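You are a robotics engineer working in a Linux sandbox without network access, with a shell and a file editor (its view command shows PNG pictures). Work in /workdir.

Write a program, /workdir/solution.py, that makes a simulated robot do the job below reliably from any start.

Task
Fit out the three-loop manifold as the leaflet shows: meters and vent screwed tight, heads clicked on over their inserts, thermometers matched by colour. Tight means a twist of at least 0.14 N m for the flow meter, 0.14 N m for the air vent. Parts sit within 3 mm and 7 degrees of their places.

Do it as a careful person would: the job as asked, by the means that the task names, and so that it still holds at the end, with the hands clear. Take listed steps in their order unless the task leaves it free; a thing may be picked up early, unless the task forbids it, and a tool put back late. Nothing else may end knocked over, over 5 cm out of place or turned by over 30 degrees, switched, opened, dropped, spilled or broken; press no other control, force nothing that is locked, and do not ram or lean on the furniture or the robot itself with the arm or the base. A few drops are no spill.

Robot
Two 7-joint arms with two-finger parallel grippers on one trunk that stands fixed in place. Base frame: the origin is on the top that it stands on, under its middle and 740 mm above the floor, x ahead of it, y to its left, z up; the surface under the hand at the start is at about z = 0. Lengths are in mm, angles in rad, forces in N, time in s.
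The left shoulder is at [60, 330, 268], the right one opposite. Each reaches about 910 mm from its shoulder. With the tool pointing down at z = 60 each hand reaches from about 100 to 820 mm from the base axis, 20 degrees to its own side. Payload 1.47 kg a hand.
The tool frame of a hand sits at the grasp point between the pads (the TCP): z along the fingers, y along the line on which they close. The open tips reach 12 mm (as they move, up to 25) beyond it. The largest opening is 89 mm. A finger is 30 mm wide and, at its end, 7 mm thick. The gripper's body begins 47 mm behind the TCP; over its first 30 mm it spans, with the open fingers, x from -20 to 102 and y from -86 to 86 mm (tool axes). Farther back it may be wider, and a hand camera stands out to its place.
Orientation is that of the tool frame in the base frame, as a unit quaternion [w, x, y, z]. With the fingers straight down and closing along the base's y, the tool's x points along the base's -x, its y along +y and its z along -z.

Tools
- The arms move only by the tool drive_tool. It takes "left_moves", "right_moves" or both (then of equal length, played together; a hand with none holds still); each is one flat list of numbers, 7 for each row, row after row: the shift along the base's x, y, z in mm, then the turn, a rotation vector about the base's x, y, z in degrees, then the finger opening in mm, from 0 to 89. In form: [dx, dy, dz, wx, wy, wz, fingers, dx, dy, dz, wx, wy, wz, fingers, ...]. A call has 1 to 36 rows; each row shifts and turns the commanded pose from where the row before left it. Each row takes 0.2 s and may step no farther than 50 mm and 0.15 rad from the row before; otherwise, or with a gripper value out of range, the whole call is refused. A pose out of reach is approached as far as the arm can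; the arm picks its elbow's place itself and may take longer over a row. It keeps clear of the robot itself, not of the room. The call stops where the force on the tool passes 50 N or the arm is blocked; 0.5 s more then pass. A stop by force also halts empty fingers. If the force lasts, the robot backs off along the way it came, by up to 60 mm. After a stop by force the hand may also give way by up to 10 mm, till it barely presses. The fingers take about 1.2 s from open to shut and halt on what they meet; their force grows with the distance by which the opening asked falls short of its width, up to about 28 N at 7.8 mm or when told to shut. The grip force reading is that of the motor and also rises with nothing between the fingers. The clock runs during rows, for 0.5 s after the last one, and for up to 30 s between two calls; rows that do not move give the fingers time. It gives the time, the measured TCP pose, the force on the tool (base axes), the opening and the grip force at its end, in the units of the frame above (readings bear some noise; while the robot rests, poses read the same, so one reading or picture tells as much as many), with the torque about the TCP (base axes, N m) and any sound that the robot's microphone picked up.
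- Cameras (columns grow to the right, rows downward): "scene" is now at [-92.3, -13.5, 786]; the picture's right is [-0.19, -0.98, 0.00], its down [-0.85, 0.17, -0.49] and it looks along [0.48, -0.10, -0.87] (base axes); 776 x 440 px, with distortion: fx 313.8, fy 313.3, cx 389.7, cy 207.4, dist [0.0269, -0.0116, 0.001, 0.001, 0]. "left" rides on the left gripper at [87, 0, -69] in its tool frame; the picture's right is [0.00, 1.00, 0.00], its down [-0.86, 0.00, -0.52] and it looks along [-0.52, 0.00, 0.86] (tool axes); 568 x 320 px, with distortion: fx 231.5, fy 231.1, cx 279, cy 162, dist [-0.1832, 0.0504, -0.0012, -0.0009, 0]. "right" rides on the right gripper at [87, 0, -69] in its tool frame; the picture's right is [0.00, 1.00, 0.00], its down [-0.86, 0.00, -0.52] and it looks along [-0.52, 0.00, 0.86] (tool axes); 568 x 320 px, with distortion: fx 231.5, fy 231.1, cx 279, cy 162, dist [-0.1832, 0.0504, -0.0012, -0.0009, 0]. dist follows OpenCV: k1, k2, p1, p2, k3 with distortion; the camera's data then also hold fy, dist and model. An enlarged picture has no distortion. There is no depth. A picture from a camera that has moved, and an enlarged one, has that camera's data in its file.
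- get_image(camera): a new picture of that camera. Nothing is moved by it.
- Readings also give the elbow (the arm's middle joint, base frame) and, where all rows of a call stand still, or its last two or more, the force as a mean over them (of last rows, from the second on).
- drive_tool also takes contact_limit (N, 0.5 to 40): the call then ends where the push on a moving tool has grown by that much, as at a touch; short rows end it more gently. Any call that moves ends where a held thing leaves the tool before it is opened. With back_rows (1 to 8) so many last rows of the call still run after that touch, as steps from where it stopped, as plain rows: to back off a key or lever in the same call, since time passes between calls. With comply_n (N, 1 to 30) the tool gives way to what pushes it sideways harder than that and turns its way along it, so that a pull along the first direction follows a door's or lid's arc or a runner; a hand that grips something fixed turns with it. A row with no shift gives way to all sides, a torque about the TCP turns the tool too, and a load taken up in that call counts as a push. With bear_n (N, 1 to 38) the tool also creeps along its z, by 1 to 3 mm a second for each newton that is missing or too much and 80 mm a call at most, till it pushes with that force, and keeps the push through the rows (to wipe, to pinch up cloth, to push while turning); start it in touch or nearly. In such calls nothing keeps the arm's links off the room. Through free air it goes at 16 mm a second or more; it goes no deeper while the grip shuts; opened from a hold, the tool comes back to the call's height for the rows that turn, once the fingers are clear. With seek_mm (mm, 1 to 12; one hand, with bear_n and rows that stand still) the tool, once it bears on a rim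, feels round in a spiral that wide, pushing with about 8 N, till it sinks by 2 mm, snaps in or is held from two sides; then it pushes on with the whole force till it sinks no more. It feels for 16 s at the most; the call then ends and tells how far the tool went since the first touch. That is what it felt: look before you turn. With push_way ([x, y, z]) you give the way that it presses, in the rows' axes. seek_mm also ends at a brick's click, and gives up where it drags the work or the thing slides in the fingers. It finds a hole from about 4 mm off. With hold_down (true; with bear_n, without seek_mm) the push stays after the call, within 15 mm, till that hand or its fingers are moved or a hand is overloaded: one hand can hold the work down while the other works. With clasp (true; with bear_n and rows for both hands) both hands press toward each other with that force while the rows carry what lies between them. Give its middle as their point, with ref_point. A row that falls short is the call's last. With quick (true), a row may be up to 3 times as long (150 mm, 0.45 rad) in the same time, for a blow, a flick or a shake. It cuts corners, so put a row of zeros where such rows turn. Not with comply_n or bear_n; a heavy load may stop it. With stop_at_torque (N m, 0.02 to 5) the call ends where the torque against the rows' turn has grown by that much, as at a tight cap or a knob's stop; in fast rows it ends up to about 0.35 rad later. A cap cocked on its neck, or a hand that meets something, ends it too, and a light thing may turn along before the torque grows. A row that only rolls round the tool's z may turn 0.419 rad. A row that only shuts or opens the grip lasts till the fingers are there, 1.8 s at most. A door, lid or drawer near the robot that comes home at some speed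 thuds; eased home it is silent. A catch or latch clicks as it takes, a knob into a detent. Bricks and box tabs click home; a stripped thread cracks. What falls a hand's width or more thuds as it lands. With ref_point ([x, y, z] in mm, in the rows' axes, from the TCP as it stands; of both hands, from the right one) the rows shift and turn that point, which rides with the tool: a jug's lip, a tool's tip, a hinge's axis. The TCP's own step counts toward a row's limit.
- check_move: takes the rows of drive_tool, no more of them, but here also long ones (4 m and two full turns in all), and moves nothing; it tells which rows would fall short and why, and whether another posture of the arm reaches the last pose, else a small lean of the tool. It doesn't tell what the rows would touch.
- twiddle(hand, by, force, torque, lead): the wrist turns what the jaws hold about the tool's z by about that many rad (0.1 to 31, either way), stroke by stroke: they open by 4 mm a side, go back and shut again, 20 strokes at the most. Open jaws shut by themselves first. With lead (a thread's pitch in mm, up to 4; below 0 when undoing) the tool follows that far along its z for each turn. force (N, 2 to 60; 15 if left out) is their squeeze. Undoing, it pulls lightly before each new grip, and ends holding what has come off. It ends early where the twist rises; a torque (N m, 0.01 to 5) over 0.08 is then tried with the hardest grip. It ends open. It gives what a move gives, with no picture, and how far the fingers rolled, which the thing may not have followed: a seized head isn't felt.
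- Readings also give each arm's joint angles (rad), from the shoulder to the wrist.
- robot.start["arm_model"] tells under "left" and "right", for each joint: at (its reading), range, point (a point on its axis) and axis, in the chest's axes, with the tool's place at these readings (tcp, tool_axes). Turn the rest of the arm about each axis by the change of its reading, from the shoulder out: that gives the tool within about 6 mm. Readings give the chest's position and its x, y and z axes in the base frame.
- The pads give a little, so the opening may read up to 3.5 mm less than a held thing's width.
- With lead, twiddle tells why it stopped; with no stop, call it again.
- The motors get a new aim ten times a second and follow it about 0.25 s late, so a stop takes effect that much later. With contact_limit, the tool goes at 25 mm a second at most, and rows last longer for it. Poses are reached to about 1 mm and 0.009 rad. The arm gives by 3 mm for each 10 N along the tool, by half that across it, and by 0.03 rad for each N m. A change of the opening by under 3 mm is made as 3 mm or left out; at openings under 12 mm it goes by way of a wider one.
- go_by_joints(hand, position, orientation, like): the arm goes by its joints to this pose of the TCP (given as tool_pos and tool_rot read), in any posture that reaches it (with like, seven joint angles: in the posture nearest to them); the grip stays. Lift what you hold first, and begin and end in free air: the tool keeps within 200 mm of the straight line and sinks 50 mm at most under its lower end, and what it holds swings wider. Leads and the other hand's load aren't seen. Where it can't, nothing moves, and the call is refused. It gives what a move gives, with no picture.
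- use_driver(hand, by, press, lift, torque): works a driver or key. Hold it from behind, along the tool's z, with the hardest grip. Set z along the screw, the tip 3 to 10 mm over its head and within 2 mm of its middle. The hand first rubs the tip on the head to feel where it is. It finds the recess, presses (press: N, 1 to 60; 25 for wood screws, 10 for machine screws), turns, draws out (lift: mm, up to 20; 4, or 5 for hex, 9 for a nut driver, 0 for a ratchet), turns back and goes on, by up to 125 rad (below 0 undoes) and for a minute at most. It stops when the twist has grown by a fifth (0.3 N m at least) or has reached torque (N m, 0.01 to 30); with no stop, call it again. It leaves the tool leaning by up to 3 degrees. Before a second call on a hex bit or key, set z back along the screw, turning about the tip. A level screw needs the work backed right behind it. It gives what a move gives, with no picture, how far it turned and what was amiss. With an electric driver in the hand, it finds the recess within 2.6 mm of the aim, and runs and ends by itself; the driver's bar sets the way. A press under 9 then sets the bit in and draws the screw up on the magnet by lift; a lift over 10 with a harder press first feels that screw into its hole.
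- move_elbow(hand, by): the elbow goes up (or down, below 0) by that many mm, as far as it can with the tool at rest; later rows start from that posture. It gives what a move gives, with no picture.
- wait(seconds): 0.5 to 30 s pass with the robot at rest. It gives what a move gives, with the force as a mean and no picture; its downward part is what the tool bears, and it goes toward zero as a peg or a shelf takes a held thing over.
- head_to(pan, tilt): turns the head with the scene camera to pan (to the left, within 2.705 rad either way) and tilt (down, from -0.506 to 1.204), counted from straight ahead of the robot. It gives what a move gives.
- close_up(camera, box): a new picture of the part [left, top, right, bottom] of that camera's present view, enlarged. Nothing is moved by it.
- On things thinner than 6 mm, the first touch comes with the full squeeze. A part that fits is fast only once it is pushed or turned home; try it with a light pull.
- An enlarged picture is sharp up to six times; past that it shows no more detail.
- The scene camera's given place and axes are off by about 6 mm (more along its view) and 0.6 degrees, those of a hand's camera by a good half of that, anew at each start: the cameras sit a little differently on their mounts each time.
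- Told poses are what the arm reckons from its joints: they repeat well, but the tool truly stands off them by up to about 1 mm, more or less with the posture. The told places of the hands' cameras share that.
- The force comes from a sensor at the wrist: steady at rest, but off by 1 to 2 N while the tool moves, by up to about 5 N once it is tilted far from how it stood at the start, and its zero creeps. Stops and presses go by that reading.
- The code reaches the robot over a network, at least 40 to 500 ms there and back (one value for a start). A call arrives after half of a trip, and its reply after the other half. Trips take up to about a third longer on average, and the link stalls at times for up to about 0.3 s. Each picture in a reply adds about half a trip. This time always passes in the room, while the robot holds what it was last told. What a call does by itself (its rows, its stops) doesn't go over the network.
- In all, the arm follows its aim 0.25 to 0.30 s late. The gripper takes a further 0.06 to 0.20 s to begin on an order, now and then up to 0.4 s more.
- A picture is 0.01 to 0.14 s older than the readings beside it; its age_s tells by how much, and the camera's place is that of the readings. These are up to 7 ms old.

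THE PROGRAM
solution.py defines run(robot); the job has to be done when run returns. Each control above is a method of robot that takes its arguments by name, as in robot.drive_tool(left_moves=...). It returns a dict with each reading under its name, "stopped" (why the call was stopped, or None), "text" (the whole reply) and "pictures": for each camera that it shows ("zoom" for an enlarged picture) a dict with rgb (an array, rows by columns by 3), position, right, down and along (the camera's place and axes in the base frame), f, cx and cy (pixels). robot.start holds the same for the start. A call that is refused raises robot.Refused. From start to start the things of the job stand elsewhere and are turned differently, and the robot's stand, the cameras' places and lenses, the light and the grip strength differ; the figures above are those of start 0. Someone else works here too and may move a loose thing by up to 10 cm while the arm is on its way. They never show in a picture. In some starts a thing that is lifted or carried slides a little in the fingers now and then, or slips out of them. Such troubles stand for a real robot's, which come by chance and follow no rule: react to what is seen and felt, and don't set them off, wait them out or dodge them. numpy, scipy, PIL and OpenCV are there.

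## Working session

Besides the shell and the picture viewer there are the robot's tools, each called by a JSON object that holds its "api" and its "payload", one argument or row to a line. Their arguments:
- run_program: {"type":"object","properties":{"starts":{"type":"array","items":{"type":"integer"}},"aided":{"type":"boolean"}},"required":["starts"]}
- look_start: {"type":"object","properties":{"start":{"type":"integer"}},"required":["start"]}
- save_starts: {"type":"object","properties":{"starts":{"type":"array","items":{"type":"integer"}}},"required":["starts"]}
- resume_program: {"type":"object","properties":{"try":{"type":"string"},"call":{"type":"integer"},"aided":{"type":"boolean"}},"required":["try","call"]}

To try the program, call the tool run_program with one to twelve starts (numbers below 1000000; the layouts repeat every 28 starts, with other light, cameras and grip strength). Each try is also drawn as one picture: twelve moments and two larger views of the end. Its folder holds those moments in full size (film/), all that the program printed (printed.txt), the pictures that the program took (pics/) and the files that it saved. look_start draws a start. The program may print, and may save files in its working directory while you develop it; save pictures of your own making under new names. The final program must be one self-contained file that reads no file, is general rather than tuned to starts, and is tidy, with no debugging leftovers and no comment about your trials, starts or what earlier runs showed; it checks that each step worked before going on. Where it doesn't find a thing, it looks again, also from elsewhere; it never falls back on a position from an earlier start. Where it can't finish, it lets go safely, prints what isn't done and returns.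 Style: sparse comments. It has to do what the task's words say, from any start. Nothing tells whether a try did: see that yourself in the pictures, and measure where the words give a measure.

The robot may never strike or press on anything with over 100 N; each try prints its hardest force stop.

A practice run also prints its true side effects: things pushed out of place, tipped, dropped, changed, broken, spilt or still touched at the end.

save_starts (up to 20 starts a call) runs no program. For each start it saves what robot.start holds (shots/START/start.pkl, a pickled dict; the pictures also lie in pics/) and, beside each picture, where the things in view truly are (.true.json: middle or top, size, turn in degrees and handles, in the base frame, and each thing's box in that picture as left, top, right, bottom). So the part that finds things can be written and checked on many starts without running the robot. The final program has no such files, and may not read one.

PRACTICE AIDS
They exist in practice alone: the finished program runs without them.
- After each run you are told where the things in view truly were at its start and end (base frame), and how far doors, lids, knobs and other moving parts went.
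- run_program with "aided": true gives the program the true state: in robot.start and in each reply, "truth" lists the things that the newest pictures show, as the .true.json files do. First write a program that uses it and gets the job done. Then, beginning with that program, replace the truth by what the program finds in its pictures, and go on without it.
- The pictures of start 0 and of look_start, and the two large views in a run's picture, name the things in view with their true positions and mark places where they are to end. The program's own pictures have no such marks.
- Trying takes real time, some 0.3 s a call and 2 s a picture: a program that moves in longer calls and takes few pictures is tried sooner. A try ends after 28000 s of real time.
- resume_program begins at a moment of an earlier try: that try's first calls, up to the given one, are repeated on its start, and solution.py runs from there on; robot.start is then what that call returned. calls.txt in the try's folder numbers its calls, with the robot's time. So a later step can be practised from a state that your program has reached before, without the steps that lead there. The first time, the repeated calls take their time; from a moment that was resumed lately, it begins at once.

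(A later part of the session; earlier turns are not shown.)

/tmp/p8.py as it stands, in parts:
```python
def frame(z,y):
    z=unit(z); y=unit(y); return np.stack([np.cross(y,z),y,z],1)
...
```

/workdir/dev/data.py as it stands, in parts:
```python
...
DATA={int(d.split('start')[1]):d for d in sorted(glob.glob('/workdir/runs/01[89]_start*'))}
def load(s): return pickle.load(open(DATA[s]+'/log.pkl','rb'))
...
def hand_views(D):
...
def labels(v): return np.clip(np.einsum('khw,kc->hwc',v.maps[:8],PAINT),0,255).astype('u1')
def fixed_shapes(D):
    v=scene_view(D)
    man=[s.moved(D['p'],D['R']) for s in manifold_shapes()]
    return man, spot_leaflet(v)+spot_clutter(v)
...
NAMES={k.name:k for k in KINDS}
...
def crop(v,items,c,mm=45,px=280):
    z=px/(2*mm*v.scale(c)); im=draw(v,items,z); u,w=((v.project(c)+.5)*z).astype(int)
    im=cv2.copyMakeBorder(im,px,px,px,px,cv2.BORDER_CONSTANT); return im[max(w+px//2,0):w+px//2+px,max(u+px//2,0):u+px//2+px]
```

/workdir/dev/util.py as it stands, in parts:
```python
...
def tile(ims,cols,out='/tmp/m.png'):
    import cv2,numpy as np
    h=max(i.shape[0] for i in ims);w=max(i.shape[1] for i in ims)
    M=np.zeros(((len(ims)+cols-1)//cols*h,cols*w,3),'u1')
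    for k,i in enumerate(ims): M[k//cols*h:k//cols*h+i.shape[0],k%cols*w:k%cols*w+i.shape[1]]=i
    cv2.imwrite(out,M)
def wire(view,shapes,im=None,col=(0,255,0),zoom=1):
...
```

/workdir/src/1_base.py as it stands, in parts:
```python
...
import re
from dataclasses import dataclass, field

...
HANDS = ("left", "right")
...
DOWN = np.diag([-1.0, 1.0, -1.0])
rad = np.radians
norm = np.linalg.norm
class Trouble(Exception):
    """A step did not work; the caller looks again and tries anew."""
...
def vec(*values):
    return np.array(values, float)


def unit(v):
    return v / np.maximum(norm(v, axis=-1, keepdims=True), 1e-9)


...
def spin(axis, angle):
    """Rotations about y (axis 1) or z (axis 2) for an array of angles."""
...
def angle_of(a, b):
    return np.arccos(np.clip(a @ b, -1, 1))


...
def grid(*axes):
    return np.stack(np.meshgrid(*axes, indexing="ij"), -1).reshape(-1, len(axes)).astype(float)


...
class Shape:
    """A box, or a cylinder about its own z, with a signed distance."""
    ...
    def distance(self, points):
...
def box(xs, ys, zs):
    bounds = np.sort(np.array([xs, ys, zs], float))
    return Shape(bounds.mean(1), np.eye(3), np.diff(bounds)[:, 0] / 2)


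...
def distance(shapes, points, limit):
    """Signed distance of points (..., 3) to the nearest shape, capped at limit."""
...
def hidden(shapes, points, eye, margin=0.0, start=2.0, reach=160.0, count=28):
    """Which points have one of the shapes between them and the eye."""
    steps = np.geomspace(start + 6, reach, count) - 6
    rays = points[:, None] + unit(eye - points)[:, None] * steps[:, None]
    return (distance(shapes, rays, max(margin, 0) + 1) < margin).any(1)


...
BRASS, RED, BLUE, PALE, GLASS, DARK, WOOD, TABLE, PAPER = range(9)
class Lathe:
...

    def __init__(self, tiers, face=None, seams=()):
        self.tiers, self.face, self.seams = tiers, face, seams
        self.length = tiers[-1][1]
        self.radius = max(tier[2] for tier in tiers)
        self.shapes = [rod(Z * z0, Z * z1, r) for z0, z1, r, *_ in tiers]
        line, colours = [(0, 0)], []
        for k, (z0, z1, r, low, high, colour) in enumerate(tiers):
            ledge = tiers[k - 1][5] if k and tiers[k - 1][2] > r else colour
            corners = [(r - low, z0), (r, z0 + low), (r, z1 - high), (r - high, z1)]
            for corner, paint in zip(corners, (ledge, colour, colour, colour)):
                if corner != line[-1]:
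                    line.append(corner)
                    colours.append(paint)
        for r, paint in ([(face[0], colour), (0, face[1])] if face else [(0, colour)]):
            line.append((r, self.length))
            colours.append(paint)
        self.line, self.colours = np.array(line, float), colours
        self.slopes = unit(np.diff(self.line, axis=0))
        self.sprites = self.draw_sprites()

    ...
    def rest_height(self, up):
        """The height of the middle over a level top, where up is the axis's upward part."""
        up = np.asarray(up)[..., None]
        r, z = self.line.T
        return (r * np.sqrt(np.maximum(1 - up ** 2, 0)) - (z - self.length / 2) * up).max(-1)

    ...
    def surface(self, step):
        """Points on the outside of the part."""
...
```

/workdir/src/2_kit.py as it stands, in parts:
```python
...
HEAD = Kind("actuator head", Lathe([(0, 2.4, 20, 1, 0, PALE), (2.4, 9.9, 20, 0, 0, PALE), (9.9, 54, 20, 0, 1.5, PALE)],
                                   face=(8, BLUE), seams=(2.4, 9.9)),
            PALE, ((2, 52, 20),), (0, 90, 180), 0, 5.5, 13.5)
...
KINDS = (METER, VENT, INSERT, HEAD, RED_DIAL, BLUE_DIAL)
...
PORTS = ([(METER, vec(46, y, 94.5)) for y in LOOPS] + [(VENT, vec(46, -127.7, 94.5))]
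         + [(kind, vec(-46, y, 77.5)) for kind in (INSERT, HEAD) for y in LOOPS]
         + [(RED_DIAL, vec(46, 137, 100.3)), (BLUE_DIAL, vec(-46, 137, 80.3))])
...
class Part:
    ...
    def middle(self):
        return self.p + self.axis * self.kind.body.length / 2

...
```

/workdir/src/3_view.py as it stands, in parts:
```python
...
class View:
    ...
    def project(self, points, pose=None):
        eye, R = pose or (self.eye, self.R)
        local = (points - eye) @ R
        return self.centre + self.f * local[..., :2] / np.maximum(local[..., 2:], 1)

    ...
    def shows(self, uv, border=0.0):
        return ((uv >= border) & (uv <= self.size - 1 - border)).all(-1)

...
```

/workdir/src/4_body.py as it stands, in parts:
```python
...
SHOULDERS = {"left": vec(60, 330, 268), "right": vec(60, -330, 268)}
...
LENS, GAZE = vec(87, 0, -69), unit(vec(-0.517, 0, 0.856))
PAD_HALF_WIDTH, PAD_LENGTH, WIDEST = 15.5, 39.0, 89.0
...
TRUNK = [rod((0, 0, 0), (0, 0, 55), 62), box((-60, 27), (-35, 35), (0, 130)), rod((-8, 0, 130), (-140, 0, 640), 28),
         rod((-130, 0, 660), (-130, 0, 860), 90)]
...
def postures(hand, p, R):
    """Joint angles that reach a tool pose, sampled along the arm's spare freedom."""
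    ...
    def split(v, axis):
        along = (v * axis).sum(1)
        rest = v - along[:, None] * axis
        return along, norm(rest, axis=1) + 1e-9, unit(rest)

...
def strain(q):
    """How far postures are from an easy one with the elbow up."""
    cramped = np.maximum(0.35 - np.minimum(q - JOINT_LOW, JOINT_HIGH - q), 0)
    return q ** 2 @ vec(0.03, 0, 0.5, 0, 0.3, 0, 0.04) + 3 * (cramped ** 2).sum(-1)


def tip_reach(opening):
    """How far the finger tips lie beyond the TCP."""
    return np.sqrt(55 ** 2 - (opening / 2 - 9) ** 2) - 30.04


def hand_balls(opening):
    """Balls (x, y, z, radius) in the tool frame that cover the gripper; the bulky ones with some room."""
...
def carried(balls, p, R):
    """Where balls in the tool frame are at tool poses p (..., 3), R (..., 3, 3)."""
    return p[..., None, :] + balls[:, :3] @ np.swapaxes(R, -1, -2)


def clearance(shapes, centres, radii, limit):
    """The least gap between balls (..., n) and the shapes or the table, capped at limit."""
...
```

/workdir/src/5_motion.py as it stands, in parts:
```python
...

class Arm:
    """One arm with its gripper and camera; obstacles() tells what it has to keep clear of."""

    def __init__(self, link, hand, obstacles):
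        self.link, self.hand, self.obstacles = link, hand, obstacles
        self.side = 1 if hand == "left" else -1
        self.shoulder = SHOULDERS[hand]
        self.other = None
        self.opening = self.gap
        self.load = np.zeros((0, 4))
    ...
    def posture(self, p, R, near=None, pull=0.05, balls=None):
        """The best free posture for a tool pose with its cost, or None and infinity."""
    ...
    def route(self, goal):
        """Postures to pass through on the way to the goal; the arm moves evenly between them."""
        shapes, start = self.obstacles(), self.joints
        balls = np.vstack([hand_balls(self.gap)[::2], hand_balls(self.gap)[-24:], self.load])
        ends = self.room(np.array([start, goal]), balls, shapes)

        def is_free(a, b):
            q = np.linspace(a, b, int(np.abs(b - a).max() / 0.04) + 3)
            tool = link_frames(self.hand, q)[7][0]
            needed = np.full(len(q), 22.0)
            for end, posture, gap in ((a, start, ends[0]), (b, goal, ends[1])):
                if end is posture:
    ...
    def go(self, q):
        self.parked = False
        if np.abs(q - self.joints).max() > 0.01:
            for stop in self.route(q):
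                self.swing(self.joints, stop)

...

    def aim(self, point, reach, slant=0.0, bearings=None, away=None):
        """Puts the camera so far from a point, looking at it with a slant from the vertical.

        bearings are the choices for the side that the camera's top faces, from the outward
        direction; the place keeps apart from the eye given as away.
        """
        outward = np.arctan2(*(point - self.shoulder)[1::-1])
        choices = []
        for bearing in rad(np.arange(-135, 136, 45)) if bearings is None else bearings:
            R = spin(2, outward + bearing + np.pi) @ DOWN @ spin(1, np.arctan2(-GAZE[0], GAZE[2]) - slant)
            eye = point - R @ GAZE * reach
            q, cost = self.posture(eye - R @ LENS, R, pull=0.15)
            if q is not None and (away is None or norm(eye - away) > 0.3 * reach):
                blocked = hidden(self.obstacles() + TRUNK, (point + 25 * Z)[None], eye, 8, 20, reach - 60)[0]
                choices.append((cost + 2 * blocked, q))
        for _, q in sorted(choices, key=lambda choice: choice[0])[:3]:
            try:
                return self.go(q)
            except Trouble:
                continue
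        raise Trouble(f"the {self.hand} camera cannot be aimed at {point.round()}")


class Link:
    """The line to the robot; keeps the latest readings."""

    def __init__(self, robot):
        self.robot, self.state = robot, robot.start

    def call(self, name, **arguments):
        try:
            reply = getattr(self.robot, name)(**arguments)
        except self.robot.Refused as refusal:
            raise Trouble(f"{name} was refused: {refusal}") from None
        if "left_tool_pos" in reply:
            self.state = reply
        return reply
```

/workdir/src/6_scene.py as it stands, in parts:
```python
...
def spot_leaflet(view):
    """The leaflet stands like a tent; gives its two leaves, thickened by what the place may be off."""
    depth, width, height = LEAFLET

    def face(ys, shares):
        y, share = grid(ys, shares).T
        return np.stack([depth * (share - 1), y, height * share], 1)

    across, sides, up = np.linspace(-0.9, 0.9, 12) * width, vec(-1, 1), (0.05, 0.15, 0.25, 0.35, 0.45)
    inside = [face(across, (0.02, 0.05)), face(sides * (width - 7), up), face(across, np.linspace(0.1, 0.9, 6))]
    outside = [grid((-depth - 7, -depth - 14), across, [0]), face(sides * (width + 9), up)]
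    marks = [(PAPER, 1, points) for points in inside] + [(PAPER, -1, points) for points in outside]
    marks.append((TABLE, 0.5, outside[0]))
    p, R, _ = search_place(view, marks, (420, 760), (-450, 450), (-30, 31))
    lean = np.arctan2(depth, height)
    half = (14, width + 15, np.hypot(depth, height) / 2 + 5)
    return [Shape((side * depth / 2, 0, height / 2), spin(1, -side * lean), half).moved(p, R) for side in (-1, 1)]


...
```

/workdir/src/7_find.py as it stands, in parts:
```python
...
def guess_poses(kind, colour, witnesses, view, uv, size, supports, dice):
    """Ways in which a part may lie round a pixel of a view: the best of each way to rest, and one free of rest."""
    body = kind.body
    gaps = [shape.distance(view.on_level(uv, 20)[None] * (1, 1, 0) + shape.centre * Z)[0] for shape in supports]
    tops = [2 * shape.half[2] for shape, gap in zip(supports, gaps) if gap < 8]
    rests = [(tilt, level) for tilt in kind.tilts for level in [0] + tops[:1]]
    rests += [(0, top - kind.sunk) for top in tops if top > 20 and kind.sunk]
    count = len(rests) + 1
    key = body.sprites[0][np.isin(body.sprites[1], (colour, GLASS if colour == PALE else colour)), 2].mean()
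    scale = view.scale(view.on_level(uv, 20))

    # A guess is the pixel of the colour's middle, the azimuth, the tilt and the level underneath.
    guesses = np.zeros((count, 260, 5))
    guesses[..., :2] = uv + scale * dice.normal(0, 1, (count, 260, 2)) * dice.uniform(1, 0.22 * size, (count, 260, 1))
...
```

View /tmp/m.png

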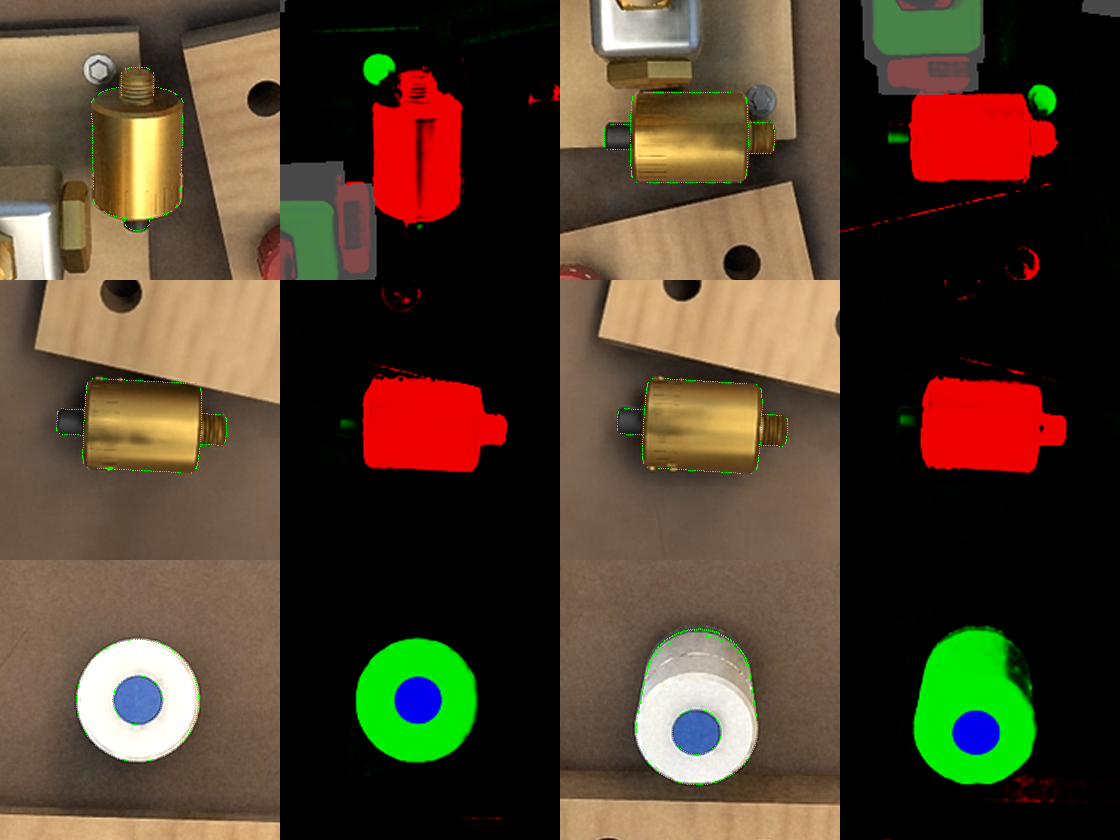

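```bash
cd /workdir && python3 - <<'E'
p='src/7_find.py'; s=open(p).read()
s=s.replace("for level in [0] + tops[:1]]","for level in [0] + tops]")
open(p,'w').write(s)
p='src/1_base.py'; s=open(p).read()
s=s.replace("def __init__(self, tiers, face=None, seams=()):\n        self.tiers, self.face, self.seams = tiers, face, seams","def __init__(self, tiers, face=None, bore=0, seams=()):\n        self.tiers, self.seams = tiers, seams")
s=s.replace("        line, colours = [(0, 0)], []\n","        line, colours = ([(0, 0), (bore, 0)], [DARK]) if bore else ([(0, 0)], [])\n")
open(p,'w').write(s)
p='src/2_kit.py'; s=open(p).read()
s=s.replace("face=(8, BLUE), seams","face=(8, BLUE), bore=13, seams")
open(p,'w').write(s)
p='src/5_motion.py'; s=open(p).read()
s=s.replace("shapes, start = self.obstacles(), self.joints\n","shapes, start = self.obstacles() + [LOOSE_LAYER], self.joints\n")
s=s.replace("class Arm:\n","LOOSE_LAYER = box((-100, 900), (-900, 900), (0, 55))\n\n\nclass Arm:\n")
a=s.index("    def aim(self"); b=s.index("class Link:")
s=s[:a]+'''    def aim(self, point, reach, slants, bearings=range(-135, 181, 45), away=()):
        """Puts the camera so far from a point, looking at it with one of the slants from the vertical.

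        bearings are the choices for the side that the camera's top faces, from the outward direction;
        both are in degrees. The place keeps apart from the eyes given as away.
        """
        outward = np.arctan2(*(point - self.shoulder)[1::-1])
        marks = point + grid((-14, 0, 14), (-14, 0, 14), [6])
        walls = [shape for shape in self.obstacles() + TRUNK if shape.distance(point[None])[0] > 3]
        choices = []
        for rank, slant in enumerate(rad(slants)):
            for bearing in rad(bearings):
                R = spin(2, outward + bearing + np.pi) @ DOWN @ spin(1, np.arctan2(-GAZE[0], GAZE[2]) - slant)
                eye = point - R @ GAZE * reach
                if all(norm(eye - other) > 0.33 * reach for other in away):
                    q, cost = self.posture(eye - R @ LENS, R, pull=0.15)
                    if q is not None:
                        choices.append((cost + 0.8 * rank + 5 * hidden(walls, marks, eye, 0, 8, reach).mean(), q))
            if choices and min(cost for cost, _ in choices) < 2.0 + 0.8 * rank:
                break
        for _, q in sorted(choices, key=lambda choice: choice[0])[:3]:
            try:
                return self.go(q)
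            except Trouble:
                continue
        raise Trouble(f"the {self.hand} camera cannot be aimed at {point.round()}")


'''+s[b:]
open(p,'w').write(s)
E
cat > src/8_plan.py <<'E'


# ---------------------------------------------------------------- choosing grasps

STEEPEST = rad(67)
AZIMUTHS = rad(np.arange(0, 360, 15))
RELEASE = 9


@dataclass(eq=False)
class Hold:
    """A part between the pads: the tool's pose in the part's frame."""
    kind: Kind
    p: np.ndarray
    R: np.ndarray
    width: float
    cost: float = 0.0

    def part_at(self, p, R):
        """The part's pose when the tool has this one."""
        return p - R @ self.R.T @ self.p, R @ self.R.T

    @property
    def balls(self):
        body = self.kind.body
        balls = np.array([(0, 0, z, r + 1) for z0, z1, r, *_ in body.tiers
                          for z in np.linspace(z0 + 3, z1 - 3, int((z1 - z0) / 14) + 2)])
        return np.hstack([(balls[:, :3] - self.p) @ self.R, balls[:, 3:]])


@cache
def holds(kind):
    """Ways to hold a part by its sides or, for moving it aside, by its ends."""
    found = []
    for rank, (z0, z1, r) in enumerate(kind.grips):
        tip, balls = tip_reach(2 * r), hand_balls(2 * r + 3.2)
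        line = Z * np.linspace(z0, z1, 30)[:, None]
        anchors = np.linspace(z0, z1, 7)[1::2] if z1 - z0 > 20 else [(z0 + z1) / 2]
        leans = rad([0, 15, 28, 37, 45, 53, 62, 76, 90, 105, 120, 135, 150])
        for lean, flip, anchor, across, depth in grid(leans, (0, np.pi), anchors, (-9, -4.5, 0, 4.5, 9), (2, 5, 9, 15)):
            R = spin(1, lean) @ DOWN @ spin(2, flip)
            p = Z * anchor - R @ vec(across, 0, tip - depth)
            x, _, z = ((line - p) @ R).T
            inset = np.min([15 - np.abs(x), tip - z, z - tip + PAD_LENGTH], 0)
            length = (z1 - z0) * (inset > 1.5).mean()
            if length > 6 and (distance(kind.body.shapes, carried(balls, p, R), 50) - balls[:, 3]).min() > 1.3:
                cost = 0.08 * max(min(z1 - z0, 20) - length, 0) + 0.1 * max(8 - inset.max(), 0) + 0.01 * abs(across)
                found.append(Hold(kind, p, R, 2 * r, cost + 1.5 * rank))
    width = kind.body.length
    for flip, across, depth in grid((0, np.pi), (-9, -4.5, 0, 4.5, 9), (4, 7, 11)):
        R = np.stack([Y, -Z, -X], 1) @ spin(2, flip)
        p = Z * width / 2 - R @ vec(across, 0, tip_reach(width) - depth)
        found.append(Hold(kind, p, R, width, 0.8 + 0.03 * abs(across) + 0.08 * (11 - depth)))
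    return found


def way_up(R):
    """The way in which a tool rises without moving across its pads."""
    return unit(Z - R[..., 2:, 1] * R[..., 1])


def leeway(shapes, p, R, openings, rises=(0,)):
    """The clearance of the hand at tool poses (n) over these finger openings and heights above them."""
    balls = np.vstack([hand_balls(opening)[:None if k == 0 else -24] for k, opening in enumerate(openings)])
    centres = carried(balls, p, R)
    up = way_up(R)[:, None]
    return np.min([clearance(shapes, centres + rise * up, balls[:, 3], 8) for rise in rises], 0)


@dataclass
class Stand:
    """A tool pose at the work, and the posture above it from which the hand goes straight there."""
    p: np.ndarray
    R: np.ndarray
    rise: float
    q: np.ndarray
    cost: float


class Planner:
    """Finds how one arm takes a part and sets it down at one of the goals (places, rotations, costs)."""

    def __init__(self, arm, shapes, goals):
        self.arm, self.shapes, self.goals = arm, shapes + TRUNK, goals
        self.reaches, self.settings = {}, {}

    def stand(self, p, R, rise):
        key = tuple((p / 25).round()), tuple(R.round(2).ravel())
        if key not in self.reaches:
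            low, cost = self.arm.posture(p, R, pull=0.01)
            high = None if low is None else self.arm.posture(p + rise * way_up(R), R, near=low, pull=2.0)[0]
            self.reaches[key] = cost if high is not None and np.abs(high - low).max() < 0.7 else np.inf, low
        cost, low = self.reaches[key]
        return Stand(p, R, rise, low, cost)

    def setting(self, hold):
        """The best stand for letting go of a part that is held like this."""
        if hold not in self.settings:
            places, turns, costs = self.goals
            p, R = places + turns @ hold.p, turns @ hold.R
            tilts = np.arccos(np.clip(-R[:, 2, 2], -1, 1))
            rows = np.flatnonzero((tilts < STEEPEST + 0.1) & (np.abs(R[:, 2, 1]) < 0.3))
            room = leeway(self.shapes, p[rows], R[rows], (hold.width + RELEASE, hold.width), (0, 14, 35))
            costs = costs[rows] + 0.12 * (8 - room) + 0.5 * tilts[rows] ** 2
            best = Stand(None, None, 0, None, np.inf)
            for k in np.argsort(costs):
                if room[k] > 1.5 and costs[k] < best.cost - 0.2:
                    stand = self.stand(p[rows[k]], R[rows[k]], max(70, 125 - p[rows[k], 2]))
                    stand.cost += costs[k]
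                    best = min(best, stand, key=lambda choice: choice.cost)
            self.settings[hold] = best
        return self.settings[hold]

    def grasp(self, part, dice, jitter=0.0):
        """The best way to take a part: its cost, the hold, the stand and the finger opening."""
        flat = spin(2, np.arctan2(-part.axis[1], -part.axis[0])) @ spin(1, -angle_of(part.axis, Z))
        turns = flat @ spin(2, AZIMUTHS)
        usable = [hold for hold in holds(part.kind) if ((self.goals[1] @ hold.R)[:, 2, 2] < -np.cos(STEEPEST)).any()]
        which = np.repeat(np.arange(len(usable)), len(turns))
        p = np.concatenate([part.p + turns @ hold.p for hold in usable])
        R = np.concatenate([turns @ hold.R for hold in usable])
        widths = np.array([hold.width for hold in usable])[which]
        tilts, slopes = np.arccos(np.clip(-R[:, 2, 2], -1, 1)), np.abs(R[:, 2, 1])
        costs = np.array([hold.cost for hold in usable])[which] + 0.5 * tilts ** 2 + 2.5 * slopes
        costs += jitter * dice.random(len(costs))
        lowest = p[:, 2] + tip_reach(widths) * R[:, 2, 2] - 15.5 * np.abs(R[:, 2, 0]) - (widths / 2 + 9) * slopes
        rows = np.flatnonzero((tilts < STEEPEST) & (slopes < 0.53) & (lowest > 1.5))
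        rows = rows[np.argsort(costs[rows])]
        near = [shape for shape in self.shapes if shape.distance(part.middle[None])[0] < 300]
        best = np.inf, None, None, None
        for start in range(0, len(rows), 400):
            chunk = rows[start:start + 400]
            if costs[chunk[0]] + 1.0 > best[0]:
                break
            slack, openings = np.zeros(len(chunk)), np.zeros(len(chunk))
            for width in np.unique(widths[chunk]):
                for margin in (2.5, 4.5, 7.0):
                    ok = np.flatnonzero((widths[chunk] == width) & (slack >= {2.5: 0, 4.5: 2.5, 7.0: 4.5}[margin]))
                    opening = width + 2 * margin
                    room = leeway(near, p[chunk[ok]], R[chunk[ok]], (opening, width))
                    ok, room = ok[room > 1], room[room > 1]
                    above = leeway(near + part.shapes, p[chunk[ok]], R[chunk[ok]], (opening,), (12, 28, 50))
                    room = np.minimum(np.minimum(room, above), margin)
                    better = room > slack[ok] - 0.3
                    slack[ok[better]], openings[ok[better]] = room[better], opening
            totals = costs[chunk] + 0.11 * np.maximum(5.5 - slack, 0) ** 2
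            for k in np.argsort(totals):
                if slack[k] > 1 and totals[k] + 1.0 < best[0]:
                    row, hold = chunk[k], usable[which[chunk[k]]]
                    stand = self.stand(p[row], R[row], max(55, 85 - lowest[row]))
                    total = totals[k] + stand.cost
                    if total < best[0]:
                        total += self.setting(hold).cost
                    if total < best[0]:
                        best = total, hold, stand, openings[k]
                        self.info = slack[k], np.degrees(tilts[row]), np.degrees(np.arcsin(slopes[row]))
        return best


def port_goals(foot):
    return np.tile(foot, (len(AZIMUTHS), 1)), spin(2, AZIMUTHS), np.zeros(len(AZIMUTHS))


def table_goals(kind, spots, upright, shoulder):
    """Poses in which a part rests at these spots; lying, its top had best point at the shoulder."""
    x, y, azimuth = np.array([(*spot[:2], azimuth) for spot in spots for azimuth in AZIMUTHS[::2]]).T
    turns = spin(2, azimuth) @ spin(1, 0.0 if upright else -np.pi / 2)
    axes = turns[:, :, 2]
    middles = np.stack([x, y, kind.body.rest_height(axes[:, 2])], 1)
    facing = (axes * unit((shoulder - middles) * (1, 1, 0))).sum(1)
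    return middles - axes * kind.body.length / 2, turns, 0.3 * (1 - facing) + 0.02 * (np.arange(len(x)) // 12)
E
sed -i 's/^from dataclasses import dataclass, field/from dataclasses import dataclass\nfrom functools import cache/' src/1_base.py
cat > dev/evalplan.py <<'E'
exec(open('/workdir/dev/data.py').read())
L=pickle.load(open('dev/labels.pkl','rb')); dice=np.random.default_rng(0)
class Fake:
    def __init__(s):
        s.state={}
        for h in HANDS:
            sd=1 if h=='left' else -1
            q=postures(h,SHOULDERS[h]+vec(-20,sd*400,90),spin(2,-sd*np.pi/2)@DOWN); q=q[strain(q).argmin()]
            s.state[h+'_joint angles']=q; s.state[h+'_finger_gap']=60
t0=time.time(); print([len(holds(k)) for k in KINDS],time.time()-t0)
for s in [int(a) for a in sys.argv[1:]] or DATA:
    D=load(s); man,clut=fixed_shapes(D); H=[Shape(*h) for h in L[s]['holders']]
    parts=[Part(NAMES[n],p,a) for n,p,a,*_ in L[s]['parts']]
    for P,r in zip(parts,L[s]['parts']): P.p=P.p+Z*(r[4][2]-P.middle[2])
    fitted=[]; link=Fake(); ob=lambda: man+clut+H+[x for P in parts+fitted for x in P.shapes]
    arms={h:Arm(link,h,ob) for h in HANDS}; arms['left'].other=arms['right']; arms['right'].other=arms['left']
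    out=[]
    for kind,mouth in PORTS:
        m=D['p']+D['R']@mouth; t0=time.time(); res=None
        for P in [P for P in parts if P.kind is kind][:1]:
            sh=man+clut+H+[x for Q in parts+fitted if Q is not P for x in Q.shapes]
            order=sorted(arms.values(),key=lambda a:norm(a.shoulder-P.middle))
            for a in order:
                pl=Planner(a,sh,port_goals(m-kind.entry*Z)); g=pl.grasp(P,dice)
                if g[1]: break
            tag=''
            if not g[1]:
                a=order[0]; pl=Planner(a,sh,table_goals(kind,[vec(100,0,0) if abs(P.p[1])<300 else vec(350,-700,0)],P.axis[2]>.75,a.shoulder)); g=pl.grasp(P,dice); tag='RELOC'
            if not g[1]: out.append(f"\n   NONE {kind.name} {P.middle.round()}")
            else:
                al=np.degrees(np.arccos(-g[1].R[2,2]))
                txt=f"{kind.name.split()[-1][:4]}:{a.hand[0]} c{g[0]:.1f} a{al:.0f} s{pl.info[0]:.1f} t{time.time()-t0:.1f}"
                out.append(f"\n   {tag} {txt} w{g[1].width:.0f} slope{pl.info[2]:.0f} at {P.middle.round()} tilt {np.degrees(np.arccos(P.axis[2])):.0f}\n" if tag or g[0]>4.5 else txt+' | ')
            parts.remove(P)
        fitted.append(Part(kind,m-kind.seat*Z,Z))
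    print(s,''.join(out),flush=True)
E
python3 dev/evalplan.py 20 24 9 > /tmp/p1.txt 2>&1 & python3 dev/evalplan.py 0 1 12 > /tmp/p2.txt 2>&1; wait; cat /tmp/p1.txt /tmp/p2.txt
```

```text
[1266, 1588, 518, 1582, 546, 546] 0.9171462059020996
20 
    mete:r c6.6 a53 s4.1 t0.1 w14 slope15 at [ 100. -497.   14.] tilt 90
mete:r c2.8 a45 s5.0 t0.5 | mete:r c4.2 a62 s4.4 t0.3 | vent:r c0.4 a0 s5.6 t0.3 | inse:l c0.6 a0 s7.0 t0.2 | inse:r c0.8 a15 s5.4 t0.3 | inse:r c1.2 a28 s4.2 t0.4 | head:r c1.4 a62 s7.0 t0.7 | head:r c1.5 a45 s4.8 t0.4 | 
    head:r c6.9 a62 s2.8 t0.7 w40 slope15 at [  47. -612.   20.] tilt 89
ther:l c1.4 a0 s2.7 t0.2 | ther:l c1.4 a0 s5.7 t0.2 | 
24 
    mete:r c6.3 a62 s1.7 t0.1 w28 slope0 at [ 173. -105.   13.] tilt 100

   NONE flow meter [ 270. -181.   13.]mete:r c1.0 a0 s3.4 t0.1 | 
   RELOC vent:r c2.4 a90 s4.3 t0.6 w60 slope1 at [349. -74.  28.] tilt 91
inse:l c1.1 a28 s5.3 t1.0 | inse:l c2.1 a0 s1.8 t0.3 | inse:l c0.2 a0 s7.0 t0.1 | head:r c1.8 a62 s5.1 t1.9 | head:r c1.9 a28 s5.5 t2.0 | head:r c1.9 a45 s5.1 t1.1 | ther:l c0.5 a0 s7.0 t0.1 | ther:l c0.4 a15 s7.0 t0.7 | 
9 mete:r c4.2 a62 s3.8 t0.1 | 
    mete:r c4.9 a62 s3.8 t0.1 w28 slope15 at [ 293. -440.   13.] tilt 99
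mete:r c0.9 a0 s3.4 t0.2 | 
   NONE air vent [ 286. -274.   30.]inse:l c0.9 a15 s6.1 t0.4 | 
   RELOC inse:l c3.0 a105 s2.4 t0.1 w23 slope0 at [359.  48.  12.] tilt 82

   RELOC inse:l c2.8 a150 s4.7 t0.4 w23 slope0 at [488.  92.  15.] tilt 161
head:r c0.6 a0 s7.0 t0.1 | head:r c1.7 a45 s4.8 t0.4 | head:r c2.4 a53 s3.8 t1.4 | ther:l c0.5 a0 s7.0 t0.1 | ther:l c3.9 a37 s4.9 t0.6 | 
[1266, 1588, 518, 1582, 546, 546] 0.9172763824462891
0 mete:r c2.6 a53 s6.0 t1.0 | 
   RELOC mete:r c3.9 a105 s4.5 t0.4 w14 slope0 at [ 249. -443.   14.] tilt 90
mete:r c1.3 a0 s3.3 t0.2 | 
   RELOC vent:r c2.0 a90 s3.6 t0.2 w60 slope0 at [ 401. -532.   16.] tilt 90
inse:l c0.7 a15 s6.6 t0.4 | inse:l c0.9 a0 s7.0 t0.1 | inse:l c0.4 a0 s7.0 t0.2 | head:r c1.6 a53 s6.9 t1.4 | head:r c1.8 a53 s6.7 t2.3 | head:r c1.6 a45 s4.8 t0.4 | ther:l c1.0 a0 s5.8 t0.2 | ther:l c1.1 a15 s7.0 t0.9 | 
1 mete:r c2.5 a45 s4.1 t0.8 | 
   NONE flow meter [ 279. -155.   14.]
    mete:r c5.0 a45 s2.7 t0.3 w14 slope0 at [ 339. -111.   14.] tilt 90
vent:r c2.2 a62 s4.6 t0.4 | inse:l c1.1 a15 s3.5 t0.4 | inse:l c1.0 a0 s3.3 t0.1 | inse:l c1.0 a15 s6.3 t0.5 | head:r c0.3 a0 s5.7 t0.2 | head:r c0.8 a15 s7.0 t0.7 | head:r c2.3 a62 s7.0 t1.2 | ther:l c0.8 a0 s5.8 t0.2 | ther:l c0.8 a15 s4.0 t0.4 | 
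12 mete:r c4.4 a62 s2.6 t0.3 | 
    mete:r c4.6 a62 s3.9 t0.2 w28 slope15 at [ 290. -114.   13.] tilt 100
mete:r c1.2 a0 s3.4 t0.2 | 
   RELOC vent:r c2.3 a90 s7.0 t0.2 w60 slope1 at [ 376. -123.   16.] tilt 91
inse:l c2.1 a0 s1.8 t0.5 | inse:l c0.3 a0 s7.0 t0.1 | inse:l c1.1 a28 s5.9 t1.1 | head:r c0.3 a0 s7.0 t0.3 | 
    head:r c7.4 a62 s2.1 t0.3 w40 slope30 at [ 276. -267.   20.] tilt 89
head:r c1.9 a53 s6.4 t1.0 | ther:l c0.5 a0 s4.9 t0.1 | ther:l c0.4 a15 s7.0 t0.9 | 
```

```bash
cd /workdir && (python3 dev/evalplan.py 17 19 2 21 > /tmp/p1.txt 2>&1 & python3 dev/evalplan.py 23 3 5 8 > /tmp/p2.txt 2>&1; wait; cat /tmp/p1.txt /tmp/p2.txt | grep -E "^[0-9]|RELOC|NONE|slope" | sed -E 's/ *(mete|vent|inse|head|ther):[lr] c[0-9.]+ a[0-9]+ s[0-9.]+ t[0-9.]+ \|//g'); cat > dev/show.py <<'E'
exec(open('/workdir/dev/data.py').read())
ims=[]
for s,c in eval(sys.argv[1]):
    c=vec(*c); D=load(s); VV=hand_views(D)
    v=sorted([v for v in VV if v.tag=='near'],key=lambda v:norm(v.eye[:2]-c[:2]))[0]
    ims.append(crop(v,[],c,75,330))
tile(ims,5)
E
python3 dev/show.py "(24,(270,-181,13)),(1,(279,-155,14)),(9,(286,-274,30)),(12,(276,-267,20)),(20,(100,-497,14))"
```

```text
17 
    mete:r c5.0 a45 s4.0 t0.4 w14 slope0 at [ 206. -143.   14.] tilt 90
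   RELOC vent:r c2.5 a90 s5.3 t0.5 w32 slope15 at [ 359. -126.   28.] tilt 88
19 
   RELOC mete:r c1.4 a105 s3.6 t0.2 w28 slope0 at [ 219. -482.   14.] tilt 90
    mete:r c4.5 a53 s2.5 t0.2 w28 slope15 at [ 283. -593.   14.] tilt 90
   RELOC vent:r c1.7 a90 s4.9 t0.1 w60 slope0 at [ 332. -496.   16.] tilt 90
   RELOC inse:r c0.9 a0 s5.5 t1.9 w23 slope1 at [ 237. -118.   27.] tilt 1
    head:r c5.7 a53 s5.4 t0.8 w40 slope15 at [  55. -618.   20.] tilt 89
2 
   NONE flow meter [  61. -229.   14.] 
   RELOC vent:r c0.9 a90 s5.8 t0.2 w32 slope0 at [399. -95.  16.] tilt 91
   RELOC head:r c1.0 a120 s6.7 t0.2 w40 slope0 at [ 186. -306.   20.] tilt 89
21 
    mete:r c5.4 a62 s1.9 t0.3 w28 slope15 at [ 234. -446.   13.] tilt 100
   RELOC mete:r c0.8 a105 s4.7 t0.3 w28 slope0 at [ 321. -393.   17.] tilt 82
   NONE valve insert [439. 162.  11.] 
23 
   NONE flow meter [ 239. -189.   14.]
   NONE flow meter [ 313. -100.   14.] 
3 
   RELOC mete:r c6.1 a90 s2.4 t0.2 w62 slope10 at [ 132. -529.   13.] tilt 100
   RELOC mete:r c3.4 a90 s3.7 t0.2 w62 slope0 at [ 226. -501.   14.] tilt 90
    mete:r c6.0 a53 s2.5 t0.1 w14 slope15 at [ 323. -588.   14.] tilt 90
5 
   RELOC mete:r c1.2 a105 s5.6 t0.1 w28 slope0 at [  71. -507.   14.] tilt 91
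   RELOC mete:r c4.6 a90 s2.0 t0.2 w62 slope1 at [ 196. -441.   14.] tilt 91
   NONE valve insert [324.  33.  15.] 
8 
   RELOC mete:r c4.8 a135 s2.3 t0.1 w28 slope15 at [ 152. -391.   13.] tilt 99
   NONE flow meter [ 212. -409.   13.] 
    inse:l c5.0 a62 s2.6 t0.1 w23 slope0 at [285. 104.  11.] tilt 88
```

View /tmp/m.png

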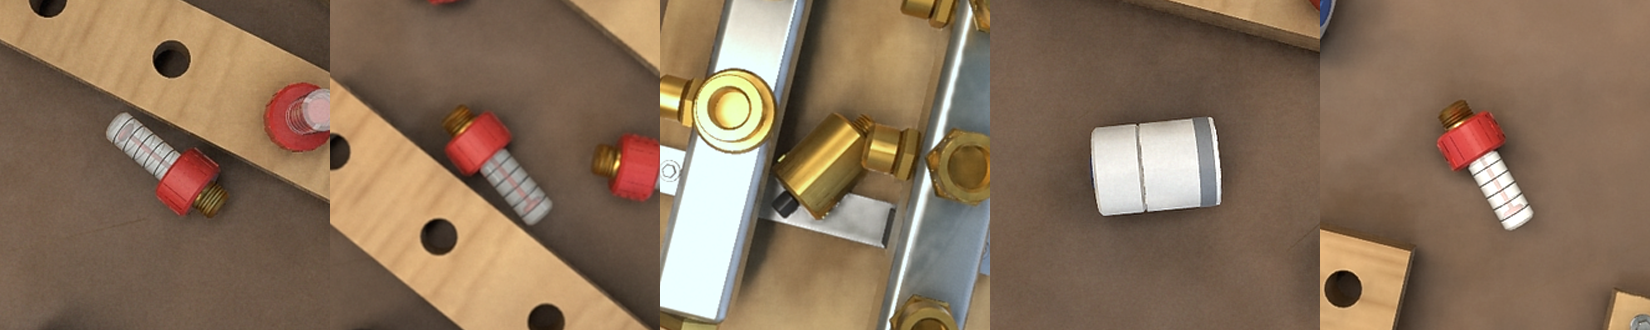

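```bash
cd /workdir && python3 - <<'E'
p='src/8_plan.py'; s=open(p).read()
a=s.index("@cache\ndef holds"); b=s.index("def way_up")
s=s[:a]+'''@cache
def side_holds(kind):
    """Ways to hold a part across its axis."""
    found = []
    for rank, (z0, z1, r) in enumerate(kind.grips):
        tip, balls = tip_reach(2 * r), hand_balls(2 * r + 3.2)
        line = Z * np.linspace(z0, z1, 30)[:, None]
        anchors = np.linspace(z0, z1, 7)[1::2] if z1 - z0 > 20 else [(z0 + z1) / 2]
        leans = rad([0, 15, 28, 37, 45, 53, 62, 76, 90, 105, 120, 135, 150])
        for lean, flip, anchor, across, depth in grid(leans, (0, np.pi), anchors, (-9, -4.5, 0, 4.5, 9), (2, 5, 9, 15)):
            R = spin(1, lean) @ DOWN @ spin(2, flip)
            p = Z * anchor - R @ vec(across, 0, tip - depth)
            x, _, z = ((line - p) @ R).T
            inset = np.min([15 - np.abs(x), tip - z, z - tip + PAD_LENGTH], 0)
            length = (z1 - z0) * (inset > 1.5).mean()
            if length > 6 and (distance(kind.body.shapes, carried(balls, p, R), 50) - balls[:, 3]).min() > 1.3:
                cost = 0.08 * max(min(z1 - z0, 20) - length, 0) + 0.1 * max(8 - inset.max(), 0) + 0.01 * abs(across)
                found.append(Hold(kind, p, R, 2 * r, cost + 1.5 * rank))
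    return found


@cache
def pinches(kind):
    """Ways to pinch a lying part askew or by its ends; they serve to move it aside."""
    found = []
    middle = Z * kind.body.length / 2
    skin = kind.body.surface(1.0) - middle
    for skew in rad([angle for angle in range(10, 360, 10) if angle != 180]):
        R = spin(1, np.pi / 2) @ DOWN @ spin(2, skew)
        x, y, z = (skin @ R).T
        ends = [(x[end], z[end]) for end in (y < y.min() + 1.2, y > y.max() - 1.2)]
        width = 2 * round(np.ptp(y) / 2)
        for across, depth in grid(np.arange(-16, 17, 4), (0, 3, 7, 11)):
            insets = [np.minimum(15 - np.abs(x + across), depth + 1 - z) for x, z in ends]
            touches = [x[inset > 2.5] for (x, _), inset in zip(ends, insets)]
            if all(map(len, touches)):
                askew = np.abs(touches[0][:, None] - touches[1]).min() / width
                cost = 1.0 + 3 * askew + 0.2 * max(8 - min(map(max, insets)), 0)
                if askew < 0.45:
                    p = middle - R @ vec(across, -(y.min() + y.max()) / 2, tip_reach(width) - depth)
                    found.append(Hold(kind, p, R, width, cost, is_firm=False))
    return found


'''+s[b:]
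s=s.replace("    cost: float = 0.0\n\n    def part_at","    cost: float = 0.0\n    is_firm: bool = True\n\n    def part_at")
s=s.replace("def grasp(self, part, dice, jitter=0.0):","def grasp(self, part, holds, dice, jitter=0.0):")
s=s.replace("for hold in holds(part.kind) if","for hold in holds if")
s+='''

def way_out(shapes, part, p, R, width):
    """The sideways shift from which a gripped part and the fingers can be lifted most freely."""
    skin = part.p + part.kind.body.surface(5.0) @ part.R.T
    fingers = hand_balls(width)[:-24]
    centres = np.vstack([skin, carried(fingers, p, R)])
    radii = np.concatenate([np.zeros(len(skin)), fingers[:, 3]])
    shifts = grid(np.arange(-21, 22, 3), np.arange(-21, 22, 3), [0])
    steps = [(0.5, 3), (1, 3), (1, 12), (1, 22), (1, 34), (1, 48), (1, 64)]
    near = [shape for shape in shapes if shape.distance(part.middle[None])[0] < 110]
    room = np.mean([np.minimum((distance(near, centres + (share * shifts + rise * Z)[:, None], 14) - radii).min(1), 1.5)
                    for share, rise in steps], 0)
    return shifts[np.argmax(room - 0.06 * norm(shifts, axis=1))]
'''
open(p,'w').write(s)
E
cat > dev/evalplan.py <<'E'
exec(open('/workdir/dev/data.py').read())
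L=pickle.load(open('dev/labels.pkl','rb')); dice=np.random.default_rng(0)
class Fake:
    def __init__(s):
        s.state={}
        for h in HANDS:
            sd=1 if h=='left' else -1
            q=postures(h,SHOULDERS[h]+vec(-20,sd*400,90),spin(2,-sd*np.pi/2)@DOWN); q=q[strain(q).argmin()]
            s.state[h+'_joint angles']=q; s.state[h+'_finger_gap']=60
def spots(a,sh,P):
    g=grid(np.arange(100,480,25),np.arange(-720,721,25),[20]); room=distance(sh+TRUNK,g,110); r=norm((g-a.shoulder)[:,:2],axis=1)
    c=0.002*norm(g-P.middle,axis=1)+0.02*(110-room)+0.008*np.maximum(abs(r-380)-70,0); c[room<60]=np.inf; out=[]
    for k in np.argsort(c):
        if np.isfinite(c[k]) and len(out)<3 and all(norm(g[k]-o)>70 for o in out): out.append(g[k])
    return out
for s in [int(a) for a in sys.argv[1:]] or DATA:
    D=load(s); man,clut=fixed_shapes(D); H=[Shape(*h) for h in L[s]['holders']]
    parts=[Part(NAMES[n],p,a) for n,p,a,*_ in L[s]['parts']]
    for P,r in zip(parts,L[s]['parts']): P.p=P.p+Z*(r[4][2]-P.middle[2])
    fitted=[]; link=Fake(); ob=lambda: man+clut+H+[x for P in parts+fitted for x in P.shapes]
    arms={h:Arm(link,h,ob) for h in HANDS}; arms['left'].other=arms['right']; arms['right'].other=arms['left']
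    out=[];tm=0
    for kind,mouth in PORTS:
        m=D['p']+D['R']@mouth; t0=time.time(); res=None
        for P in [P for P in parts if P.kind is kind][:1]:
            sh=man+clut+H+[x for Q in parts+fitted if Q is not P for x in Q.shapes]; opts=[]
            for a in arms.values():
                if norm(a.shoulder-P.middle)<800: pl=Planner(a,sh,port_goals(m-kind.entry*Z)); g=pl.grasp(P,side_holds(kind),dice); opts.append((g[0],'',a,pl,g))
            if min(o[0] for o in opts)>3.5:
                for a in arms.values():
                    if norm(a.shoulder-P.middle)<800: pl=Planner(a,sh,table_goals(kind,spots(a,sh,P),P.axis[2]>.75,a.shoulder)); g=pl.grasp(P,side_holds(kind)+pinches(kind),dice); opts.append((g[0]+2.5,'RELOC',a,pl,g))
            _,tag,a,pl,g=min(opts,key=lambda o:o[0]); tm=max(tm,time.time()-t0)
            if not g[1]: out.append(f"\n   NONE {kind.name} {P.middle.round()}")
            elif tag or g[0]>3.5:
                al=np.degrees(np.arccos(-g[1].R[2,2])); skew=np.degrees(np.arcsin(abs(g[1].R[2,1])))
                out.append(f"\n   {tag} {kind.name.split()[-1][:4]}:{a.hand[0]} c{g[0]:.1f} a{al:.0f} skew{skew:.0f} s{pl.info[0]:.1f} w{g[1].width:.0f} slope{pl.info[2]:.0f} at {P.middle.round()} tilt {np.degrees(np.arccos(P.axis[2])):.0f} out {way_out(sh,P,g[2].p,g[2].R,g[1].width)[:2]}")
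            parts.remove(P)
        fitted.append(Part(kind,m-kind.seat*Z,Z))
    print(s,round(tm,1),''.join(out),flush=True)
E
(python3 dev/evalplan.py 20 24 9 17 19 2 21 > /tmp/p1.txt 2>&1 & python3 dev/evalplan.py 0 1 12 23 3 5 8 > /tmp/p2.txt 2>&1; wait; cat /tmp/p1.txt /tmp/p2.txt)
```

```text
20 1.1 
   RELOC mete:r c1.4 a120 skew0 s4.4 w28 slope0 at [ 100. -497.   14.] tilt 90 out [0. 0.]
   RELOC mete:r c0.9 a90 skew0 s4.0 w28 slope0 at [ 316. -476.   14.] tilt 91 out [0. 0.]
   RELOC head:r c0.3 a90 skew0 s7.0 w40 slope0 at [  47. -612.   20.] tilt 89 out [0. 0.]
24 2.6 
   RELOC mete:l c1.1 a90 skew0 s4.5 w28 slope0 at [ 173. -105.   13.] tilt 100 out [0. 3.]
   RELOC mete:l c2.1 a90 skew90 s3.9 w62 slope9 at [ 270. -181.   13.] tilt 99 out [0. 0.]
   RELOC vent:l c1.4 a90 skew80 s7.0 w60 slope1 at [349. -74.  28.] tilt 91 out [ 0. -3.]
9 2.4 
    mete:r c4.2 a62 skew0 s3.8 w28 slope15 at [ 207. -422.   14.] tilt 92 out [0. 0.]
   RELOC mete:r c1.2 a90 skew0 s4.4 w28 slope0 at [ 293. -440.   13.] tilt 99 out [0. 3.]
   RELOC vent:l c3.3 a90 skew50 s2.9 w52 slope3 at [ 286. -274.   30.] tilt 86 out [  0. -21.]
   RELOC inse:r c2.5 a105 skew0 s2.4 w23 slope0 at [359.  48.  12.] tilt 82 out [0. 0.]
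   RELOC inse:l c2.7 a150 skew0 s4.7 w23 slope0 at [488.  92.  15.] tilt 161 out [0. 0.]
17 3.7 
   RELOC mete:l c1.4 a90 skew80 s5.1 w64 slope0 at [ 206. -143.   14.] tilt 90 out [0. 0.]
   RELOC vent:r c2.1 a90 skew0 s5.3 w32 slope15 at [ 359. -126.   28.] tilt 88 out [0. 0.]
19 2.8 
   RELOC mete:r c1.4 a105 skew0 s3.6 w28 slope0 at [ 219. -482.   14.] tilt 90 out [0. 0.]
   RELOC mete:r c1.3 a90 skew90 s6.4 w62 slope0 at [ 283. -593.   14.] tilt 90 out [0. 0.]
   RELOC vent:r c1.3 a90 skew90 s6.7 w60 slope0 at [ 332. -496.   16.] tilt 90 out [0. 0.]
   RELOC inse:l c0.7 a0 skew0 s5.5 w23 slope1 at [ 237. -118.   27.] tilt 1 out [0. 0.]
   RELOC head:r c0.4 a90 skew0 s7.0 w40 slope0 at [  55. -618.   20.] tilt 89 out [0. 0.]
2 1.3 
   NONE flow meter [  61. -229.   14.]
   RELOC mete:l c1.5 a90 skew80 s6.1 w64 slope1 at [ 171. -139.   14.] tilt 89 out [0. 0.]
   RELOC vent:r c0.6 a90 skew0 s5.8 w32 slope0 at [399. -95.  16.] tilt 91 out [0. 0.]
   RELOC head:l c0.6 a105 skew0 s7.0 w40 slope0 at [ 186. -306.   20.] tilt 89 out [0. 0.]
21 2.1 
   RELOC mete:r c2.3 a105 skew0 s3.0 w28 slope15 at [ 234. -446.   13.] tilt 100 out [0. 3.]
   RELOC mete:r c0.8 a105 skew0 s4.7 w28 slope0 at [ 321. -393.   17.] tilt 82 out [0. 0.]
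   NONE valve insert [439. 162.  11.]
0 2.2 
   RELOC mete:r c2.4 a90 skew80 s4.8 w64 slope2 at [ 249. -443.   14.] tilt 90 out [0. 0.]
   RELOC vent:r c1.2 a90 skew80 s7.0 w60 slope0 at [ 401. -532.   16.] tilt 90 out [0. 0.]
1 1.6 
   RELOC mete:l c2.2 a90 skew90 s3.1 w62 slope0 at [ 279. -155.   14.] tilt 90 out [0. 0.]
   RELOC mete:l c0.8 a90 skew0 s5.0 w28 slope0 at [ 339. -111.   14.] tilt 90 out [0. 0.]
12 1.6 
   RELOC mete:l c1.1 a90 skew0 s3.9 w28 slope0 at [ 183. -140.   14.] tilt 90 out [0. 3.]
   RELOC mete:l c1.1 a76 skew0 s5.9 w28 slope0 at [ 290. -114.   13.] tilt 100 out [0. 3.]
   RELOC vent:r c1.3 a90 skew90 s6.7 w60 slope1 at [ 376. -123.   16.] tilt 91 out [0. 3.]
   RELOC head:r c0.2 a105 skew0 s7.0 w40 slope0 at [ 276. -267.   20.] tilt 89 out [0. 0.]
23 2.4 
   RELOC mete:l c1.7 a90 skew80 s4.3 w64 slope1 at [ 239. -189.   14.] tilt 89 out [ 0. -3.]
   RELOC mete:l c3.6 a90 skew80 s1.3 w64 slope0 at [ 313. -100.   14.] tilt 90 out [0. 0.]
3 3.1 
   RELOC mete:r c2.4 a90 skew90 s4.8 w62 slope10 at [ 132. -529.   13.] tilt 100 out [-3.  0.]
   RELOC mete:r c1.8 a90 skew90 s6.2 w62 slope0 at [ 226. -501.   14.] tilt 90 out [0. 0.]
   RELOC mete:r c1.3 a90 skew90 s7.0 w62 slope0 at [ 323. -588.   14.] tilt 90 out [0. 0.]
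   RELOC vent:r c1.3 a90 skew90 s6.4 w60 slope1 at [ 337. -488.   16.] tilt 91 out [0. 0.]
5 1.9 
   RELOC mete:r c1.2 a105 skew0 s5.6 w28 slope0 at [  71. -507.   14.] tilt 91 out [0. 0.]
   RELOC mete:r c1.7 a90 skew90 s5.2 w62 slope1 at [ 196. -441.   14.] tilt 91 out [0. 0.]
   RELOC inse:r c2.7 a105 skew0 s5.1 w23 slope0 at [324.  33.  15.] tilt 159 out [0. 0.]
8 2.6 
   RELOC mete:l c4.7 a135 skew0 s2.3 w28 slope15 at [ 152. -391.   13.] tilt 99 out [0. 0.]
   RELOC mete:r c5.0 a90 skew90 s3.5 w62 slope10 at [ 212. -409.   13.] tilt 100 out [0. 3.]
   RELOC vent:r c0.3 a90 skew0 s6.6 w32 slope0 at [ 360. -403.   16.] tilt 89 out [0. 0.]
   RELOC inse:r c0.8 a90 skew0 s5.7 w23 slope0 at [285. 104.  11.] tilt 88 out [0. 0.]
```

```bash
cd /workdir && sed -i 's/half = (14, width + 15, np.hypot(depth, height) \/ 2 + 5)/half = (4, width + 4, np.hypot(depth, height) \/ 2)/' src/6_scene.py && cat > /tmp/a.py <<'E'
exec(open('/workdir/dev/data.py').read())
ims=[]
for s,c in ((2,(61,-229,14)),(8,(152,-391,13)),(23,(313,-100,14))):
    c=vec(*c); D=load(s); VV=hand_views(D)
    v=sorted([v for v in VV if v.shows(v.project(c),20)],key=lambda v:norm(v.project(c)-v.centre))[0]
    ims.append(wire(v,TRUNK))
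tile(ims,3)
E
python3 /tmp/a.py; python3 dev/evalplan.py 21
```

```text
21 1.9 
   RELOC mete:r c2.3 a105 skew0 s3.0 w28 slope15 at [ 234. -446.   13.] tilt 100 out [0. 3.]
   RELOC mete:r c0.8 a105 skew0 s4.7 w28 slope0 at [ 321. -393.   17.] tilt 82 out [0. 0.]
   RELOC inse:r c3.4 a90 skew50 s1.5 w32 slope0 at [439. 162.  11.] tilt 90 out [0. 0.]
```

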